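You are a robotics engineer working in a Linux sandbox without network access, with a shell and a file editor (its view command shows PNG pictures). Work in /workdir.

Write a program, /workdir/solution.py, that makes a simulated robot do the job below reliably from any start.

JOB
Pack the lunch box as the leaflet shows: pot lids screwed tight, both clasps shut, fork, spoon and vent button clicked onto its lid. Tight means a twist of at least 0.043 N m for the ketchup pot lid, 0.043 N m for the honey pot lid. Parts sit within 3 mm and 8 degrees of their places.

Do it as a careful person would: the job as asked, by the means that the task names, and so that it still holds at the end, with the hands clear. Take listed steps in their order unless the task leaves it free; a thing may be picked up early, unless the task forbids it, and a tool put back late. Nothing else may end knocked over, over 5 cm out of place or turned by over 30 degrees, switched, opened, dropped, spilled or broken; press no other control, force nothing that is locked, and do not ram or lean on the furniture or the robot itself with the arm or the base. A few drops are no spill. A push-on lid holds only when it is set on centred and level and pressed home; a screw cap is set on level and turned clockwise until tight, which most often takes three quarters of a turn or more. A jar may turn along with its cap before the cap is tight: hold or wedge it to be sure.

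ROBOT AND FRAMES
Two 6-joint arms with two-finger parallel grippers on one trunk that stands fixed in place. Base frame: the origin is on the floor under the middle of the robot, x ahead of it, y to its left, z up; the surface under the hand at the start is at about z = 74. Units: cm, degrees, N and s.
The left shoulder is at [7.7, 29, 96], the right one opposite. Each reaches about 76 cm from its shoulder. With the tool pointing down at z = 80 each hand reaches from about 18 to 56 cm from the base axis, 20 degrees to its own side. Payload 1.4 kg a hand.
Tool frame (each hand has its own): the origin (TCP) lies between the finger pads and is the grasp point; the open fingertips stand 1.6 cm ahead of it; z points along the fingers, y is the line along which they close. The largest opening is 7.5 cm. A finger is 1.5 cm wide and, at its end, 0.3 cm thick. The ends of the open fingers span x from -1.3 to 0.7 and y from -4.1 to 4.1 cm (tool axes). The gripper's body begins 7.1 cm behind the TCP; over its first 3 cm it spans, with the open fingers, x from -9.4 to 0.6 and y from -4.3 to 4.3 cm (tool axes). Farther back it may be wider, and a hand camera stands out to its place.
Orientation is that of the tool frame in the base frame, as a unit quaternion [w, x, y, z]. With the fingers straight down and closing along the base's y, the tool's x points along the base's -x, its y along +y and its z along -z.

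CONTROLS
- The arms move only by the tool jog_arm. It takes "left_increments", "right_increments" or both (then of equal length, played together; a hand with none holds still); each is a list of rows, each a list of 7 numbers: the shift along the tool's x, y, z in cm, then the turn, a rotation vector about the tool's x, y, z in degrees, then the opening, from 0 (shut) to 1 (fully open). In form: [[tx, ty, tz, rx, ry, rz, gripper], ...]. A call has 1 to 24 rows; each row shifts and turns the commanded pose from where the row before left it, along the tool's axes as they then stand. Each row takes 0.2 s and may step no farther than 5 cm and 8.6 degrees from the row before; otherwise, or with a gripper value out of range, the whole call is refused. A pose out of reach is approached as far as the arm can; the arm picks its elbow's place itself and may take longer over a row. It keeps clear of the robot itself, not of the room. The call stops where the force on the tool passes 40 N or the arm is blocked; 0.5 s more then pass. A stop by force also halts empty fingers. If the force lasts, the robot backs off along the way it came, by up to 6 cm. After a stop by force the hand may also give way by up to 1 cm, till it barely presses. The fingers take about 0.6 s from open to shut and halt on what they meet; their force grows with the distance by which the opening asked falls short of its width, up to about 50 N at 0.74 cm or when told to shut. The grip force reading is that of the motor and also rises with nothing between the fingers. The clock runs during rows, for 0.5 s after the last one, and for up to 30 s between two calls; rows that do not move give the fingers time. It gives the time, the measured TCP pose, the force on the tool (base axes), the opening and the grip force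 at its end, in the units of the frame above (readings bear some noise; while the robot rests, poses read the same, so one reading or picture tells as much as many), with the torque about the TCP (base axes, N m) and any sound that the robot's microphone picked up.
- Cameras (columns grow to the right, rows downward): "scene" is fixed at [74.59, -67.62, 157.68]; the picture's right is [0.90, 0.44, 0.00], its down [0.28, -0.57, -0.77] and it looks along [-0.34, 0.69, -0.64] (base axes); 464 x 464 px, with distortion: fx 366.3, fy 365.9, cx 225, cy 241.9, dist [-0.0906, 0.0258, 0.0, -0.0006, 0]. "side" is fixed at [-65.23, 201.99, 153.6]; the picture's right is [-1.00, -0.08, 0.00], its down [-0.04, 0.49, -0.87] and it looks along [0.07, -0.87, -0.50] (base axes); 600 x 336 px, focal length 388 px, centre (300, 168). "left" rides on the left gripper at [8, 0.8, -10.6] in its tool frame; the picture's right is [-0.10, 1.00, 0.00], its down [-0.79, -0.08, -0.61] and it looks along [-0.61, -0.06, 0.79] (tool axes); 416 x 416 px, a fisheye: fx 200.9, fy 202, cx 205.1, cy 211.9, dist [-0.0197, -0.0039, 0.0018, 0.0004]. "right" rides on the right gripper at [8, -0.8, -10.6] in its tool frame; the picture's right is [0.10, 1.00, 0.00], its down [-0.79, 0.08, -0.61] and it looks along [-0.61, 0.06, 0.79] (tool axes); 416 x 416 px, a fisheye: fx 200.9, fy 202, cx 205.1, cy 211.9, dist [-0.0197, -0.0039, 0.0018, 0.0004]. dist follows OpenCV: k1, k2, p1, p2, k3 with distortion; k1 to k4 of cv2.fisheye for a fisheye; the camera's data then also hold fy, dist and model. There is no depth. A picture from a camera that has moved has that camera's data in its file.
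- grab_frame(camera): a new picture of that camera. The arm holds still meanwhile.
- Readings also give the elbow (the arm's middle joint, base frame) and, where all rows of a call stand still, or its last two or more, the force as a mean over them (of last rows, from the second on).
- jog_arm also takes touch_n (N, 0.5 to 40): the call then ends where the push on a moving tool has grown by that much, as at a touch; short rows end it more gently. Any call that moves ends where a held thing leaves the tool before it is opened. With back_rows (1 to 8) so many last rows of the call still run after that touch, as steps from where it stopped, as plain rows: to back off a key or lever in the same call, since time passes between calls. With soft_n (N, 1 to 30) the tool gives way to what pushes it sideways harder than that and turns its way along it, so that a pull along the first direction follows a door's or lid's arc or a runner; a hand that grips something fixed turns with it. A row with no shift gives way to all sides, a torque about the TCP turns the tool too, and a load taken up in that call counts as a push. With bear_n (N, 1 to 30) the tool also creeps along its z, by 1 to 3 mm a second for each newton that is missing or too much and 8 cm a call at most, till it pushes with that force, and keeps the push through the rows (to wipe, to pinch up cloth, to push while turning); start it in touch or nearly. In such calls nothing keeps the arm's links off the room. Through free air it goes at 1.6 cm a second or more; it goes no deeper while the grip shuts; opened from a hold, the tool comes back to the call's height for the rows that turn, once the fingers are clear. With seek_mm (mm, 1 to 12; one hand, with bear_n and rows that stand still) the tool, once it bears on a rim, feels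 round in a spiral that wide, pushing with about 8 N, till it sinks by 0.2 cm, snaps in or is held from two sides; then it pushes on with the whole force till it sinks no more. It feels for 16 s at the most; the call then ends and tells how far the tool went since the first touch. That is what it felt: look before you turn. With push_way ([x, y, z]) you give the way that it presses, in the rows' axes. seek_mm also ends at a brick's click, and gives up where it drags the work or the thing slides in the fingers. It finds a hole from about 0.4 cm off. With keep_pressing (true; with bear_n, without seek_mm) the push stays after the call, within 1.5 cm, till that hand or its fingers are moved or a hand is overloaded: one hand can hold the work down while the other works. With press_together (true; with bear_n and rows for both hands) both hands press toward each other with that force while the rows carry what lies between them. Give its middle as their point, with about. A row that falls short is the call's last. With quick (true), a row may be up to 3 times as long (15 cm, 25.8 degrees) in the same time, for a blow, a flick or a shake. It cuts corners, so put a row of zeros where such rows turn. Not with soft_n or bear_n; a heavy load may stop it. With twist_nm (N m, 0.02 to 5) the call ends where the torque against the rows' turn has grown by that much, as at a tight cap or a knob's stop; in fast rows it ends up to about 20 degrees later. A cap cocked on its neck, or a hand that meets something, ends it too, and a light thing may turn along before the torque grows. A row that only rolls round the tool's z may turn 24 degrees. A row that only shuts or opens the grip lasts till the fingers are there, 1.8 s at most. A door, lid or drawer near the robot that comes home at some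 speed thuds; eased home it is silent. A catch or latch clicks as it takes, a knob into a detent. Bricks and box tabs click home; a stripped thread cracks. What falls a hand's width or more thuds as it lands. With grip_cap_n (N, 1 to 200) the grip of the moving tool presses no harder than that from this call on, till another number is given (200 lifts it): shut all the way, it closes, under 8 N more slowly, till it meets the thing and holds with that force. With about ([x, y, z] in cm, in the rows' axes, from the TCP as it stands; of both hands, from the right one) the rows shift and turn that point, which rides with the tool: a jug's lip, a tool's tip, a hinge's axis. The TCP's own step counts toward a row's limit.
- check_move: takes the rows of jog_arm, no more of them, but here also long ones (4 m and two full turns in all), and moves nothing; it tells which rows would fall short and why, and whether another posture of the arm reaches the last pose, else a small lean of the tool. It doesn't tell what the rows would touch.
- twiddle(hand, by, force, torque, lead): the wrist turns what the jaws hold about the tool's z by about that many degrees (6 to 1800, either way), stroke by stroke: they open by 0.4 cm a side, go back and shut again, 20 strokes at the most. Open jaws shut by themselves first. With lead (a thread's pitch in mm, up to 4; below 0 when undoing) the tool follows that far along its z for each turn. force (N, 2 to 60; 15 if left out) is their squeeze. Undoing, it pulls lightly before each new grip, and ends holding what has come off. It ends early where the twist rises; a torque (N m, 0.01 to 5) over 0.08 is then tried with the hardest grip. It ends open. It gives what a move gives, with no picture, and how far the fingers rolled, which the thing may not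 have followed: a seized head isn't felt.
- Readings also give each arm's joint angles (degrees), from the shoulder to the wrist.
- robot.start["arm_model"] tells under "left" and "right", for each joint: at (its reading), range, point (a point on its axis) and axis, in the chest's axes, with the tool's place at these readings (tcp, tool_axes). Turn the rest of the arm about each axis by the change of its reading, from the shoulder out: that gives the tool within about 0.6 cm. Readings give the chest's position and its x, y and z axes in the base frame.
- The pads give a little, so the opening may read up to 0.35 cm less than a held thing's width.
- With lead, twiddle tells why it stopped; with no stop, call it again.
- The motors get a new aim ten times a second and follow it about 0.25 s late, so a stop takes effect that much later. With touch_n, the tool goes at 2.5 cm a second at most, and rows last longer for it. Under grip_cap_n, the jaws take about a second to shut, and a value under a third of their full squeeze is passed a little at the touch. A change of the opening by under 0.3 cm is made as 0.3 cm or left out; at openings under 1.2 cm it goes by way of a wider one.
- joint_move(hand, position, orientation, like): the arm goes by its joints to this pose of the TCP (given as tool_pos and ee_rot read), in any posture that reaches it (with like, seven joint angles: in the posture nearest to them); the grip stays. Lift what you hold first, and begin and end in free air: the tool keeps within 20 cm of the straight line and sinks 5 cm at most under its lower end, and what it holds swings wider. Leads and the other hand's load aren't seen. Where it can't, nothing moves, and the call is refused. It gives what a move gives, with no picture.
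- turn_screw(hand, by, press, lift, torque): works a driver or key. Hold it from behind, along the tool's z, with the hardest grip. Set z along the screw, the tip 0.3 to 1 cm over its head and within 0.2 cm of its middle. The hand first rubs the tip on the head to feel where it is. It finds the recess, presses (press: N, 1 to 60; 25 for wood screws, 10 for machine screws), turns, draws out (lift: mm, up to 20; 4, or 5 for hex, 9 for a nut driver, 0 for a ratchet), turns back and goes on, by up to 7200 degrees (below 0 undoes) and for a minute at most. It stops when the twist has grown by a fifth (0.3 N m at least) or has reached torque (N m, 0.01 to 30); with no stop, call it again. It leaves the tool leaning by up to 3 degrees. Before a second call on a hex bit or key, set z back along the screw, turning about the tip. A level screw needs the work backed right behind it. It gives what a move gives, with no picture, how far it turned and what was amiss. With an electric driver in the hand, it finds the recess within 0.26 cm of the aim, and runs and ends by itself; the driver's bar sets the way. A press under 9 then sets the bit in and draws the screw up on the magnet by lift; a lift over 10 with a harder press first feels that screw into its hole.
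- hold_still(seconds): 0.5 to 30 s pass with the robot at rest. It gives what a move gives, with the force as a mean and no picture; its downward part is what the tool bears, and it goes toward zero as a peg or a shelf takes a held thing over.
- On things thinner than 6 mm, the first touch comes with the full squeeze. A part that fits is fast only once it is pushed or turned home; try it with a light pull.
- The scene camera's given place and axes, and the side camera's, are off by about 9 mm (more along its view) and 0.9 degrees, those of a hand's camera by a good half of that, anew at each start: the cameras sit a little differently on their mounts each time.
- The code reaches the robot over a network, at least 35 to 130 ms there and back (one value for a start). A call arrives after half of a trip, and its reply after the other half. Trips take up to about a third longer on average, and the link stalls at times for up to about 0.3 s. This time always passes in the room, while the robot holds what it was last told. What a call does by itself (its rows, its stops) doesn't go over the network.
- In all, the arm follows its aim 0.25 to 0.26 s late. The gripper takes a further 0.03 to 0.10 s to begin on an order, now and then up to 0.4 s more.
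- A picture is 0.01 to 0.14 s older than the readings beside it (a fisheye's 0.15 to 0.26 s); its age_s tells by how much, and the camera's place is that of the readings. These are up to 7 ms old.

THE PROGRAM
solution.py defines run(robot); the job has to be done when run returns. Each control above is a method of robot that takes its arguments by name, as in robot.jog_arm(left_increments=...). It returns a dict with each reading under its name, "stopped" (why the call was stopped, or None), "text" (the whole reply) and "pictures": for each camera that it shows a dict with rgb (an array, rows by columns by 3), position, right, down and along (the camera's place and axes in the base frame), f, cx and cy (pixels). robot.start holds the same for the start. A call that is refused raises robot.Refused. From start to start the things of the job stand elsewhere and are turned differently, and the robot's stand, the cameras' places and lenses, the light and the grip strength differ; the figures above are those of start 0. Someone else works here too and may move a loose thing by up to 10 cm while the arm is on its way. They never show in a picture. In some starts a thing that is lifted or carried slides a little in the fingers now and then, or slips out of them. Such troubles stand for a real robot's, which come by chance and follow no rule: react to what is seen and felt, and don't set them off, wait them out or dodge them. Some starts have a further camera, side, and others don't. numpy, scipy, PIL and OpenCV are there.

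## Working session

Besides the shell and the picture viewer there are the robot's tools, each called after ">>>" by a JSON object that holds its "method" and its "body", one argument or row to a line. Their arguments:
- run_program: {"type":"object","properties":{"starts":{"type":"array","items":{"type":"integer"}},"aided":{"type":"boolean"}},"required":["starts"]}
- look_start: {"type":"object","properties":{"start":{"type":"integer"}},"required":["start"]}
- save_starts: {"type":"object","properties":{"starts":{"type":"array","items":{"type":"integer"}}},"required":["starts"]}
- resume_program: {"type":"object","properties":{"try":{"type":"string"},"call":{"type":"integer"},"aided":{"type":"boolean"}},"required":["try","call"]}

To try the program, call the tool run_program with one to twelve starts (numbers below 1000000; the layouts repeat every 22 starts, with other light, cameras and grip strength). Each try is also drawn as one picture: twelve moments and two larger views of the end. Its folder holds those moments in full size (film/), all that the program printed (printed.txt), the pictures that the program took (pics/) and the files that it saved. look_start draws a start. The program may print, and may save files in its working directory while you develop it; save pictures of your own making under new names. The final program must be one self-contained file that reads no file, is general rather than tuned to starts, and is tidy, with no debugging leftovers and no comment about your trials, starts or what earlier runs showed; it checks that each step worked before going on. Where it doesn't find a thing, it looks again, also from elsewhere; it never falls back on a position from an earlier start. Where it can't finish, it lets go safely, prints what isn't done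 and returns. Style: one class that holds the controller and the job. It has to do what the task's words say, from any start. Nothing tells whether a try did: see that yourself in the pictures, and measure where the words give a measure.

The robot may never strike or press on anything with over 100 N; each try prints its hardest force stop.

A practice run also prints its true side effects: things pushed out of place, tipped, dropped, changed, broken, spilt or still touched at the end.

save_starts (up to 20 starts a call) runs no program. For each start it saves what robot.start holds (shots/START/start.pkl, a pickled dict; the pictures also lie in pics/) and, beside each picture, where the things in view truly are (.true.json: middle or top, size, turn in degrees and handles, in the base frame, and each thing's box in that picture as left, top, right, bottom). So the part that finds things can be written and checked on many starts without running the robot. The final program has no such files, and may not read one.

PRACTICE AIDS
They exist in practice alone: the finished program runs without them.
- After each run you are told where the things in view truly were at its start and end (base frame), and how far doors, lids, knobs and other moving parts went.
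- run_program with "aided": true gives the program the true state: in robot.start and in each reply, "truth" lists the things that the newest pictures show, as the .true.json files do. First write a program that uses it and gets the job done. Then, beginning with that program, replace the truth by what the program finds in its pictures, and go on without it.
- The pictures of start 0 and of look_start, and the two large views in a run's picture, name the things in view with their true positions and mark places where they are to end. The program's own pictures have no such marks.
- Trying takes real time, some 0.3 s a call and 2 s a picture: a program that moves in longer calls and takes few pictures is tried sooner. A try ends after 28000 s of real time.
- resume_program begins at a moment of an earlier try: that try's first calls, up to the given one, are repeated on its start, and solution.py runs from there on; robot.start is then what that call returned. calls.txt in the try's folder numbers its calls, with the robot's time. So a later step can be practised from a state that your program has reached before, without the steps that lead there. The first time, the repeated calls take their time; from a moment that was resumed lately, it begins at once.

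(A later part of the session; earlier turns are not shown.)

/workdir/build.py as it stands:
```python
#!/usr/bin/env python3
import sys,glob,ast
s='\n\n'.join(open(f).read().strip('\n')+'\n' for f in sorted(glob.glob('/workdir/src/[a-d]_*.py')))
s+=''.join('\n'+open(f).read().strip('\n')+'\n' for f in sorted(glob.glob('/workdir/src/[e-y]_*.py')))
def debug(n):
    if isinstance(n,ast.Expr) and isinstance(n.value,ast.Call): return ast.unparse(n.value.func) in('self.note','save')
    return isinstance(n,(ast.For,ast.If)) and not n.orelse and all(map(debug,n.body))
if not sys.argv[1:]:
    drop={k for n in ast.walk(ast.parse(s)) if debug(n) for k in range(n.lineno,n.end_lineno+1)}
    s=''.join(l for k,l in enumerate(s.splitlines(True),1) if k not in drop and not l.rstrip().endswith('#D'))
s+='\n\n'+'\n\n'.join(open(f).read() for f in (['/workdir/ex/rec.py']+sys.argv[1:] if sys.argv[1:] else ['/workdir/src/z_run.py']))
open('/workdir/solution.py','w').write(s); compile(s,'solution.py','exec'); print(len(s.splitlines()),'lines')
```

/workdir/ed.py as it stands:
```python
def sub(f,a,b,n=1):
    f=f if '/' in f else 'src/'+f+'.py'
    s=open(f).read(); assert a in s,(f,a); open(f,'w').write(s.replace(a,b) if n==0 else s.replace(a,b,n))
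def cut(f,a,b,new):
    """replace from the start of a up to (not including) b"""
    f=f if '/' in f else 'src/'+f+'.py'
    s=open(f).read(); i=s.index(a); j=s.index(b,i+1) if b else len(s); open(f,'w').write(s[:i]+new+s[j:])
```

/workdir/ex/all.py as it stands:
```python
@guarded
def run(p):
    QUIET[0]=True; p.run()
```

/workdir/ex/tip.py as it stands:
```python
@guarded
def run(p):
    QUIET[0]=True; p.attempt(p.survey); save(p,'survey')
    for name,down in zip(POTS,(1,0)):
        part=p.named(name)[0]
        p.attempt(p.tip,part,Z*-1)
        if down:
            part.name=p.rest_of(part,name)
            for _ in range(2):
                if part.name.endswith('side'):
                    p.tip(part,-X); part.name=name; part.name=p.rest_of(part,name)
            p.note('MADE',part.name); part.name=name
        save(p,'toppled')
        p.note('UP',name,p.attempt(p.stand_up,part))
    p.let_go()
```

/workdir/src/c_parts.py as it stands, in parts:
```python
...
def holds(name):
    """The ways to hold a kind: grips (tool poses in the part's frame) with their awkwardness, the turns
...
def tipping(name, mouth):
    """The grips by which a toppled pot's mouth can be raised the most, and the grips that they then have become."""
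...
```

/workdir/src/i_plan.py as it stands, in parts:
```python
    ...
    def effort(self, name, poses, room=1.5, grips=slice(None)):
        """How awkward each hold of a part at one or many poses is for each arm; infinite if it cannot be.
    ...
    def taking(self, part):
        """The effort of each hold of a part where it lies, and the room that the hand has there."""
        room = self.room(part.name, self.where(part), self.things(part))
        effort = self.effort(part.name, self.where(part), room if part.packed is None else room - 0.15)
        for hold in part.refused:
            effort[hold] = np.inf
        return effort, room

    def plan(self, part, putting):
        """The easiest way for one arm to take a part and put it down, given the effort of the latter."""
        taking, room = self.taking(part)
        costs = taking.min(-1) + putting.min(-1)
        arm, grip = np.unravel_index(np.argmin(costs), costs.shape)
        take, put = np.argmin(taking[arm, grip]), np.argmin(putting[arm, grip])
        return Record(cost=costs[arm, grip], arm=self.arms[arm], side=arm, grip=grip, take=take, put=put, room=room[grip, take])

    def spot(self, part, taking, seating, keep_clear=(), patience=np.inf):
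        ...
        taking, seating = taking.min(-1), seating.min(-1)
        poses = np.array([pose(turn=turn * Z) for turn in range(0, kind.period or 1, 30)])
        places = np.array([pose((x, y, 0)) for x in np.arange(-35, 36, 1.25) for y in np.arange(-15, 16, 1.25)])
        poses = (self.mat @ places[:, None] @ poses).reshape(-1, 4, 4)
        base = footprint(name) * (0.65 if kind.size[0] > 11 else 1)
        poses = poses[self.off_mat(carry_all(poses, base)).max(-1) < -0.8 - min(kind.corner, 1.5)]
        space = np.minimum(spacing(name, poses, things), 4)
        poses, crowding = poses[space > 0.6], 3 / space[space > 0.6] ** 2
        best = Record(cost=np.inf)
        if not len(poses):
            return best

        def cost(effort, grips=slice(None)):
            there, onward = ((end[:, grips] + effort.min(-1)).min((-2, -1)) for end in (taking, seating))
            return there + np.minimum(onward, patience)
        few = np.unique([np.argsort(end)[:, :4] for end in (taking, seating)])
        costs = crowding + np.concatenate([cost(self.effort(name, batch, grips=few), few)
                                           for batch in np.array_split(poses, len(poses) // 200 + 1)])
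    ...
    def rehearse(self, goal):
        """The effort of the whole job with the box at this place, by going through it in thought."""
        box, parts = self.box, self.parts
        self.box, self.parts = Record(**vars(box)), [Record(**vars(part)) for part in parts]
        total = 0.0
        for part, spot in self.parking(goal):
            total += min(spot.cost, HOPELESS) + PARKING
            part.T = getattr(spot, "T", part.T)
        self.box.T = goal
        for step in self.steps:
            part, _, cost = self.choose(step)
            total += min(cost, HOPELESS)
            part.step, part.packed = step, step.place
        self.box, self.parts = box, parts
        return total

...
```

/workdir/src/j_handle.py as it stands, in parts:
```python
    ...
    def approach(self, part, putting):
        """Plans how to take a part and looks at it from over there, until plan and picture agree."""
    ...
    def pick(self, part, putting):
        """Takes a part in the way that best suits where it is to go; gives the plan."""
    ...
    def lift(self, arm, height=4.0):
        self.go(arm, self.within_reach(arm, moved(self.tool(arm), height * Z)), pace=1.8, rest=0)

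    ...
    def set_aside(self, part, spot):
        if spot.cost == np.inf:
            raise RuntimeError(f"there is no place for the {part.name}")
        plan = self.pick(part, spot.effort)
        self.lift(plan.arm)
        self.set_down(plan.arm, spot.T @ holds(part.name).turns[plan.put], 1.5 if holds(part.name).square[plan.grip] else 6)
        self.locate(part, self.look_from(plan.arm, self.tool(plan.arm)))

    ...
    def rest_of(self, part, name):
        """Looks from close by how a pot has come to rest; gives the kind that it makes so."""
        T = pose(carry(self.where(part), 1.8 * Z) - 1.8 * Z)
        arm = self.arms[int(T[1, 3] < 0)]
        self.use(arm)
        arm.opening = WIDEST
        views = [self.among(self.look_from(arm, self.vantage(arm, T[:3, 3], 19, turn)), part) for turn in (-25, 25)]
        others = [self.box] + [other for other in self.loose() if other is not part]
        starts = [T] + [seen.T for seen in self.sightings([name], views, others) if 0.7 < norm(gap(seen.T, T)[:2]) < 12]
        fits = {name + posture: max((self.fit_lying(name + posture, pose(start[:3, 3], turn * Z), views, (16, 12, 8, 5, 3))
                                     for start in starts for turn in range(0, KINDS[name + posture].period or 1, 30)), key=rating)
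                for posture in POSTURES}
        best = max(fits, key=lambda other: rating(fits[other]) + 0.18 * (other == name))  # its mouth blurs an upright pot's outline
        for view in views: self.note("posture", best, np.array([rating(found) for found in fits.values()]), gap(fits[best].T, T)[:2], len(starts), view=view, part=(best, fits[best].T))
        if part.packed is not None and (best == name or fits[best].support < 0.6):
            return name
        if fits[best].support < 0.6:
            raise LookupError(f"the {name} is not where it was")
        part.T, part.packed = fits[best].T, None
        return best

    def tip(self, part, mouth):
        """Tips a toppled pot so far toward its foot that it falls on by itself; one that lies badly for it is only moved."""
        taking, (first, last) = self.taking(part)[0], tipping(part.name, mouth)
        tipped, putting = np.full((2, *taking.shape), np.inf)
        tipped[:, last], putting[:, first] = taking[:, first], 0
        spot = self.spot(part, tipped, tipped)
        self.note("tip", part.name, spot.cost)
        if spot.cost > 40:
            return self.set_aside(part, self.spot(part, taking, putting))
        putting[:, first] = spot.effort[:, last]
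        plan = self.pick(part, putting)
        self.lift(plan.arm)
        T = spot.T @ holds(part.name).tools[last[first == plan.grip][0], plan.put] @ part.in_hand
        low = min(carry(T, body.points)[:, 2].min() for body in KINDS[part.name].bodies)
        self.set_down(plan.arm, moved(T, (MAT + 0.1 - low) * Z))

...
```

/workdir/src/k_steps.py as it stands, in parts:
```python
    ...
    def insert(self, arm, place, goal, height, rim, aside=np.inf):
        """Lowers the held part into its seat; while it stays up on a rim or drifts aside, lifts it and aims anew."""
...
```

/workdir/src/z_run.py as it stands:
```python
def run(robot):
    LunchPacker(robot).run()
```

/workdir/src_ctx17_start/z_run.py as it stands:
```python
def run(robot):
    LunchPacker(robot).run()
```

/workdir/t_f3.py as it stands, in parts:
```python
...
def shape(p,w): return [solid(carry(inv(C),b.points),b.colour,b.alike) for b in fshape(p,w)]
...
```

>>> {"method": "run_program", "body": {
  "starts": [0,3,5,6],
  "aided": true
}}

```text
start 0: the program ran to its end; ended at 379 s after 212 calls; force stops 0; side effects: none; picture: runs/059_start0/film.png
truly, at the start (base frame, cm): lunch box middle [50.6, 1.6, 77.6], turned -96.0 degrees; divider middle [51.0, -15.3, 77.5], turned -88.0 degrees; divider middle [51.2, -19.7, 77.5], turned -88.0 degrees; ice pack middle [48.3, -29.3, 75.5], turned -177.0 degrees; egg bread finger middle [58.5, -28.2, 75.6], turned -102.0 degrees; egg bread finger middle [41.5, -28.1, 75.6], turned 163.0 degrees; pink snack cup middle [30.5, 4.2, 76.1], turned -113.0 degrees; purple snack cup middle [28.2, -10.7, 76.1], turned 140.0 degrees; cherry tomato middle [38.7, -13.9, 76.2], turned -88.0 degrees; round cheese middle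 [53.8, 19.1, 75.8], turned -90.0 degrees; ketchup pot middle [38.5, 21.8, 76.5], turned 92.0 degrees; honey pot middle [25.4, 36.5, 76.5], turned 170.0 degrees; lunch box lid middle [45.6, 33.3, 76.2], turned 2.0 degrees; ketchup pot lid middle [23.6, 29.4, 75.2], turned -61.0 degrees; honey pot lid middle [26.3, 45.4, 74.6], turned 23.0 degrees; lunch fork middle [37.5, 12.6, 75.3], turned -88.0 degrees
truly, at the end (base frame, cm): lunch box middle [50.6, 1.6, 77.6], turned -96.0 degrees; divider middle [51.0, -15.3, 77.5], turned -88.0 degrees; divider middle [51.2, -19.7, 77.5], turned -88.0 degrees; ice pack middle [48.3, -29.3, 75.5], turned -177.0 degrees; egg bread finger middle [58.5, -28.2, 75.6], turned -102.0 degrees; egg bread finger middle [41.5, -28.1, 75.6], turned 163.0 degrees; pink snack cup middle [30.5, 4.2, 76.1], turned -113.0 degrees; purple snack cup middle [28.2, -10.7, 76.1], turned 140.0 degrees; cherry tomato middle [38.7, -13.9, 76.2], turned -88.0 degrees; round cheese middle [53.8, 19.1, 75.8], turned -90.0 degrees; ketchup pot middle [33.5, -19.5, 76.5], turned 22.0 degrees; honey pot middle [30.4, -29.4, 76.5], turned 103.0 degrees; lunch box lid middle [45.6, 33.3, 76.2], turned 2.0 degrees; ketchup pot lid middle [23.6, 29.4, 75.2], turned -61.0 degrees; honey pot lid middle [26.3, 45.4, 74.6], turned 23.0 degrees; lunch fork middle [37.5, 12.6, 75.3], turned -88.0 degrees

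start 3: the program ran to its end; ended at 879 s after 546 calls; force stops 0; side effects: none; picture: runs/059_start3/film.png
truly, at the start (base frame, cm): lunch box middle [48.5, -9.0, 77.6], turned -90.0 degrees; divider middle [49.0, -29.3, 77.5], turned -90.0 degrees; divider middle [49.0, -33.7, 77.5], turned -90.0 degrees; ice pack middle [55.9, -47.4, 75.2], turned 128.0 degrees; egg bread finger middle [35.4, -47.2, 75.3], turned -95.0 degrees; egg bread finger middle [34.4, -40.9, 75.6], turned -95.0 degrees; pink snack cup middle [24.9, -16.5, 76.1], turned -144.0 degrees; purple snack cup middle [29.3, -31.8, 76.1], turned -139.0 degrees; cherry tomato middle [36.7, -27.5, 76.2], turned -90.0 degrees; round cheese middle [22.5, -2.5, 75.5], turned -86.0 degrees; ketchup pot middle [26.6, -24.2, 76.5], turned 91.0 degrees; honey pot middle [25.7, 8.2, 76.5], turned 161.0 degrees; lunch box lid middle [45.6, 29.4, 76.1], turned -76.0 degrees; ketchup pot lid middle [54.2, 11.2, 75.4], turned -70.0 degrees; honey pot lid middle [24.4, 19.1, 75.4], turned -51.0 degrees; lunch fork middle [36.3, -1.0, 75.3], turned -90.0 degrees
truly, at the end (base frame, cm): lunch box middle [48.5, -9.0, 77.6], turned -90.0 degrees; divider middle [49.0, -29.3, 77.5], turned -90.0 degrees; divider middle [49.0, -33.7, 77.5], turned -90.0 degrees; ice pack middle [55.9, -47.4, 75.2], turned 128.0 degrees; egg bread finger middle [35.4, -47.2, 75.3], turned -95.0 degrees; egg bread finger middle [34.4, -40.9, 75.6], turned -95.0 degrees; pink snack cup middle [24.9, -16.5, 76.1], turned -144.0 degrees; purple snack cup middle [29.3, -31.8, 76.1], turned -139.0 degrees; cherry tomato middle [36.7, -27.5, 76.2], turned -90.0 degrees; round cheese middle [22.5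, -2.5, 75.4], turned -86.0 degrees; ketchup pot middle [27.4, 8.9, 76.9], turned 150.0 degrees; honey pot middle [34.2, 19.2, 76.5], turned -76.0 degrees; lunch box lid middle [45.6, 29.4, 76.1], turned -76.0 degrees; ketchup pot lid middle [54.2, 11.2, 75.4], turned -70.0 degrees; honey pot lid middle [24.4, 19.1, 75.4], turned -51.0 degrees; lunch fork middle [36.3, -1.0, 75.3], turned -90.0 degrees
truly, parts that move: left lunch box clasp turns from 0 (shut) to 100 (open) degrees: 100 at the start, 100 to 100 on the way, 100 at the end
Trying again: the honey pot on its side is out of reach.
Trying again: the honey pot on its side is out of reach.
Trying again: the honey pot on its side is out of reach.
Trying again: the ketchup pot on its side is out of reach.
Trying again: the ketchup pot on its side is out of reach.
Trying again: the ketchup pot on its side is out of reach.
Trying again: the ketchup pot on its side is out of reach.
Trying again: the ketchup pot on its side is out of reach.
Trying again: the ketchup pot on its side is out of reach.

start 5: the program ran to its end; ended at 370 s after 212 calls; force stops 0; side effects: none; picture: runs/059_start5/film.png
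truly, at the start (base frame, cm): lunch box middle [52.4, -17.1, 77.6], turned 85.0 degrees; divider middle [49.0, -34.3, 77.5], turned -90.0 degrees; divider middle [49.0, -38.7, 77.5], turned -90.0 degrees; ice pack middle [44.8, -48.9, 75.5], turned 162.0 degrees; egg bread finger middle [32.0, -39.5, 75.6], turned -87.0 degrees; egg bread finger middle [28.6, -51.2, 75.5], turned -161.0 degrees; pink snack cup middle [29.0, -22.5, 76.1], turned -90.0 degrees; purple snack cup middle [24.2, -31.8, 76.1], turned -73.0 degrees; cherry tomato middle [36.7, -32.5, 76.2], turned -90.0 degrees; round cheese middle [39.8, 3.5, 75.8], turned -15.0 degrees; ketchup pot middle [28.2, -11.1, 76.5], turned -169.0 degrees; honey pot middle [24.8, 3.0, 76.5], turned 144.0 degrees; lunch box lid middle [45.0, 14.5, 76.2], turned 0.0 degrees; ketchup pot lid middle [25.3, 10.6, 75.4], turned 135.0 degrees; honey pot lid middle [22.6, 23.2, 75.0], turned -172.0 degrees; lunch fork middle [36.3, -6.0, 75.3], turned -90.0 degrees
truly, at the end (base frame, cm): lunch box middle [52.4, -17.1, 77.6], turned 85.0 degrees; divider middle [49.0, -34.3, 77.5], turned -90.0 degrees; divider middle [49.0, -38.7, 77.5], turned -90.0 degrees; ice pack middle [44.8, -48.9, 75.5], turned 162.0 degrees; egg bread finger middle [32.0, -39.5, 75.6], turned -87.0 degrees; egg bread finger middle [28.6, -51.2, 75.5], turned -161.0 degrees; pink snack cup middle [29.0, -22.5, 76.1], turned -90.0 degrees; purple snack cup middle [24.2, -31.8, 76.1], turned -73.0 degrees; cherry tomato middle [36.7, -32.5, 76.2], turned -90.0 degrees; round cheese middle [39.8, 3.5, 75.8], turned -15.0 degrees; ketchup pot middle [30.4, -12.3, 76.5], turned 177.0 degrees; honey pot middle [27.7, -2.5, 76.5], turned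 -25.0 degrees; lunch box lid middle [45.0, 14.5, 76.2], turned 0.0 degrees; ketchup pot lid middle [25.3, 10.6, 75.4], turned 135.0 degrees; honey pot lid middle [22.6, 23.2, 75.0], turned -172.0 degrees; lunch fork middle [36.3, -6.0, 75.3], turned -90.0 degrees

start 6: the program ran to its end; ended at 439 s after 259 calls; force stops 0; side effects: none; picture: runs/059_start6/film.png
truly, at the start (base frame, cm): lunch box middle [54.5, -3.9, 77.6], turned -89.0 degrees; divider middle [55.4, -24.2, 77.5], turned -89.0 degrees; divider middle [55.5, -28.6, 77.5], turned -89.0 degrees; ice pack middle [58.8, -40.1, 75.5], turned -105.0 degrees; egg bread finger middle [38.5, -29.8, 75.6], turned -86.0 degrees; egg bread finger middle [38.9, -40.2, 75.6], turned -90.0 degrees; pink snack cup middle [30.4, -11.3, 76.1], turned -154.0 degrees; purple snack cup middle [35.4, -21.6, 76.1], turned -89.0 degrees; cherry tomato middle [43.1, -22.7, 76.2], turned -89.0 degrees; round cheese middle [27.4, -24.7, 75.0], turned 15.0 degrees; ketchup pot middle [36.5, 3.4, 76.5], turned -143.0 degrees; honey pot middle [31.5, 13.9, 76.5], turned -88.0 degrees; lunch box lid middle [55.9, 32.7, 76.0], turned 108.0 degrees; ketchup pot lid middle [30.8, 19.8, 75.4], turned 179.0 degrees; honey pot lid middle [28.3, 26.6, 75.2], turned -177.0 degrees; lunch fork middle [42.2, 3.8, 75.3], turned -89.0 degrees
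truly, at the end (base frame, cm): lunch box middle [54.5, -3.9, 77.6], turned -89.0 degrees; divider middle [55.4, -24.2, 77.5], turned -89.0 degrees; divider middle [55.5, -28.6, 77.5], turned -89.0 degrees; ice pack middle [58.8, -40.1, 75.5], turned -105.0 degrees; egg bread finger middle [38.5, -29.8, 75.6], turned -86.0 degrees; egg bread finger middle [38.9, -40.2, 75.6], turned -90.0 degrees; pink snack cup middle [30.4, -11.3, 76.1], turned -154.0 degrees; purple snack cup middle [35.4, -21.6, 76.1], turned -89.0 degrees; cherry tomato middle [43.1, -22.7, 76.2], turned -89.0 degrees; round cheese middle [27.4, -24.7, 75.0], turned 15.0 degrees; ketchup pot middle [32.1, -1.1, 76.5], turned -151.0 degrees; honey pot middle [37.1, 16.1, 76.5], turned -106.0 degrees; lunch box lid middle [55.9, 32.7, 76.0], turned 108.0 degrees; ketchup pot lid middle [30.8, 19.8, 75.4], turned 179.0 degrees; honey pot lid middle [28.3, 26.6, 75.2], turned -177.0 degrees; lunch fork middle [42.2, 3.8, 75.3], turned -89.0 degrees
Trying again: the honey pot is not where it was.
```

```bash
cd /workdir; for s in 0 3 5 6; do echo "== $s"; grep -E "posture|TROUBLE|UP|MADE|EXC|!!" runs/059_start$s/log.txt | cut -c1-150 | uniq -w 22; done
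```

```text
== 0
#86 posture honey pot on its side [0.35 .28 .89] [-1.43 .85] 2
#110 posture honey pot upside down [0.50 .91 .49] [-.53 -1.26] 4
#110 MADE honey pot upside down
#114 posture honey pot upside down [0.57 .91 .46] [-.02 -.03] 2
#137 posture honey pot on its side [0.48 .51 .95] [1.50 -.52] 3
#160 posture honey pot [0.84 .78 .51] [1.42 .07] 4
#160 UP honey pot True
#181 posture ketchup pot on its side [0.59 .55 .96] [1.61 .13] 2
#210 posture ketchup pot [0.82 .81 .44] [-.64 1.13] 2
#210 UP ketchup pot True
== 3
#88 posture honey pot on its side [0.38 .39 .88] [-.72 1.26] 2
#108 posture honey pot upside down [0.52 .83 .49] [1.38 .86] 4
#108 MADE honey pot upside down
#112 posture honey pot upside down [0.57 .84 .41] [0.01 .03] 2
#135 posture honey pot on its side [0.44 .48 .92] [0.87 -1.16] 3
#136 TROUBLE the honey pot on its side is out of reach allowed_plan:1789 < approach:1795 < pick:1813 < tip:1928 < stand_up:1943
#142 posture honey pot on its side [0.41 .45 .90] [-.09 .06] 2
#143 TROUBLE the honey pot on its side is out of reach allowed_plan:1789 < approach:1795 < pick:1813 < tip:1928 < stand_up:1943
#195 posture honey pot on its side [0.43 .44 .90] [0.04 .09] 1
#196 TROUBLE the honey pot on its side is out of reach allowed_plan:1789 < approach:1795 < pick:1813 < tip:1928 < stand_up:1943
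#248 posture honey pot on its side [0.45 .47 .97] [-.06 .01] 1
#270 posture honey pot on its side [0.42 .47 .97] [0.03 .02] 2
#294 posture honey pot [0.89 .79 .49] [1.44 -.80] 4
#294 UP honey pot True
#324 posture ketchup pot on its side [0.34 .31 .92] [-.87 -1.23] 2
#325 TROUBLE the ketchup pot on its side is out of reach allowed_plan:1789 < approach:1795 < pick:1813 < tip:1928 < stand_up:1943
#331 posture ketchup pot on its side [0.28 .27 .90] [-.02 -.01] 1
#332 TROUBLE the ketchup pot on its side is out of reach allowed_plan:1789 < approach:1795 < pick:1813 < tip:1928 < stand_up:1943
#384 posture ketchup pot on its side [0.29 .26 .90] [0.12 -.08] 1
#385 TROUBLE the ketchup pot on its side is out of reach allowed_plan:1789 < approach:1795 < pick:1813 < tip:1928 < stand_up:1943
#437 posture ketchup pot on its side [0.24 .26 .88] [-.01 -.07] 1
#438 TROUBLE the ketchup pot on its side is out of reach allowed_plan:1789 < approach:1795 < pick:1813 < tip:1928 < stand_up:1943
#490 posture ketchup pot on its side [0.29 .28 .89] [-.01 -.14] 1
#491 TROUBLE the ketchup pot on its side is out of reach allowed_plan:1789 < approach:1795 < pick:1813 < tip:1928 < stand_up:1943
#543 posture ketchup pot on its side [0.28 .23 .88] [0.13 -.04] 1
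#544 TROUBLE the ketchup pot on its side is out of reach allowed_plan:1789 < approach:1795 < pick:1813 < tip:1928 < stand_up:1943
#544 UP ketchup pot False
== 5
#87 posture honey pot on its side [0.41 .45 .90] [-.99 1.19] 3
#118 posture honey pot upside down [0.57 .81 .41] [-.73 -1.71] 2
#118 MADE honey pot upside down
#122 posture honey pot upside down [0.66 .86 .48] [0.03 -.02] 3
#147 posture honey pot on its side [0.35 .37 .89] [-.88 1.78] 3
#168 posture honey pot [0.81 .76 .50] [1.36 .99] 4
#168 UP honey pot True
#191 posture ketchup pot on its side [0.50 .54 .95] [-1.65 -.13] 3
#210 posture ketchup pot [0.86 .75 .50] [1.49 .85] 3
#210 UP ketchup pot True
== 6
#84 posture honey pot on its side [0.40 .41 .89] [-1.33 -.09] 2
#104 posture honey pot upside down [0.69 .90 .38] [-1.27 .76] 3
#104 MADE honey pot upside down
#108 posture honey pot [0.52 .62 .37] [0.23 -.00] 1
#108 TROUBLE the honey pot is not where it was rest_of:1914 < stand_up:1939 < attempt:2296
#160 posture honey pot upside down [0.56 .86 .41] [0.01 .08] 2
#187 posture honey pot on its side [0.49 .49 .91] [-1.24 .76] 3
#209 posture honey pot [0.79 .74 .43] [-1.33 .56] 2
#209 UP honey pot True
#235 posture ketchup pot on its side [0.54 .51 .93] [1.00 -.82] 3
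#257 posture ketchup pot [0.85 .75 .55] [-.77 1.49] 4
#257 UP ketchup pot True
```

```bash
cd /workdir && cat > /tmp/e.py <<'EOF'
import sys; sys.path.insert(0,'/workdir')
from ed import *
sub('j_handle','+ 0.18 * (other == name)','+ 0.12 * (other == name)')
cut('j_handle','''        taking, (first, last) = self.taking(part)[0], tipping''','''        plan = self.pick(part, putting)
        self.lift(plan.arm)
        T = spot.T @ holds''','''        first, last = tipping(part.name, mouth)
        tipped, putting = np.full((2, 2, *holds(part.name).tools.shape[:2]), np.inf)
        putting[:, first] = 0
        try:
            self.approach(part, putting)
        except RuntimeError:
            return self.set_aside(part, self.spot(part, self.taking(part)[0], putting))
        tipped[:, last] = self.taking(part)[0][:, first]
        spot = self.spot(part, tipped, tipped)
        putting[:, first] = spot.effort[:, last]
''')
sub('i_plan','        best = Record(cost=np.inf)\n        if not len(poses):','        best = Record(cost=np.inf, T=part.T, effort=np.full((2, *holds(name).tools.shape[:2]), np.inf))\n        if not len(poses):')
sub('i_plan','part.T = getattr(spot, "T", part.T)','part.T = spot.T')
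sub('j_handle','''        if spot.cost == np.inf:
            raise RuntimeError(f"there is no place for the {part.name}")
''','')
EOF
python3 /tmp/e.py; sed -n '/def rest_of/,$p' src/j_handle.py
```

```text
    def rest_of(self, part, name):
        """Looks from close by how a pot has come to rest; gives the kind that it makes so."""
        T = pose(carry(self.where(part), 1.8 * Z) - 1.8 * Z)
        arm = self.arms[int(T[1, 3] < 0)]
        self.use(arm)
        arm.opening = WIDEST
        views = [self.among(self.look_from(arm, self.vantage(arm, T[:3, 3], 19, turn)), part) for turn in (-25, 25)]
        others = [self.box] + [other for other in self.loose() if other is not part]
        starts = [T] + [seen.T for seen in self.sightings([name], views, others) if 0.7 < norm(gap(seen.T, T)[:2]) < 12]
        fits = {name + posture: max((self.fit_lying(name + posture, pose(start[:3, 3], turn * Z), views, (16, 12, 8, 5, 3))
                                     for start in starts for turn in range(0, KINDS[name + posture].period or 1, 30)), key=rating)
                for posture in POSTURES}
        best = max(fits, key=lambda other: rating(fits[other]) + 0.12 * (other == name))  # its mouth blurs an upright pot's outline
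        for view in views: self.note("posture", best, np.array([rating(found) for found in fits.values()]), gap(fits[best].T, T)[:2], len(starts), view=view, part=(best, fits[best].T))
        if part.packed is not None and (best == name or fits[best].support < 0.6):
            return name
        if fits[best].support < 0.6:
            raise LookupError(f"the {name} is not where it was")
        part.T, part.packed = fits[best].T, None
        return best

    def tip(self, part, mouth):
        """Tips a toppled pot so far toward its foot that it falls on by itself; one that lies badly for it is only moved."""
        first, last = tipping(part.name, mouth)
        tipped, putting = np.full((2, 2, *holds(part.name).tools.shape[:2]), np.inf)
        putting[:, first] = 0
        try:
            self.approach(part, putting)
        except RuntimeError:
            return self.set_aside(part, self.spot(part, self.taking(part)[0], putting))
        tipped[:, last] = self.taking(part)[0][:, first]
        spot = self.spot(part, tipped, tipped)
        putting[:, first] = spot.effort[:, last]
        plan = self.pick(part, putting)
        self.lift(plan.arm)
        T = spot.T @ holds(part.name).tools[last[first == plan.grip][0], plan.put] @ part.in_hand
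        low = min(carry(T, body.points)[:, 2].min() for body in KINDS[part.name].bodies)
        self.set_down(plan.arm, moved(T, (MAT + 0.1 - low) * Z))

    def stand_up(self, part):
        """Sees to it that a pot that has fallen stands on its foot."""
        name = part.name
        for _ in range(6):
            try:
                part.name, part.refused = self.rest_of(part, name), []
                if part.name == name:
                    part.fallen = False
                    return
                self.tip(part, X if KINDS[part.name].period else -Z)
            finally:
                part.name, part.refused = name, []
        raise RuntimeError(f"the {name} does not stand up")
```

```bash
cd /workdir && ./build.py ex/all.py
```

```text
2383 lines
```

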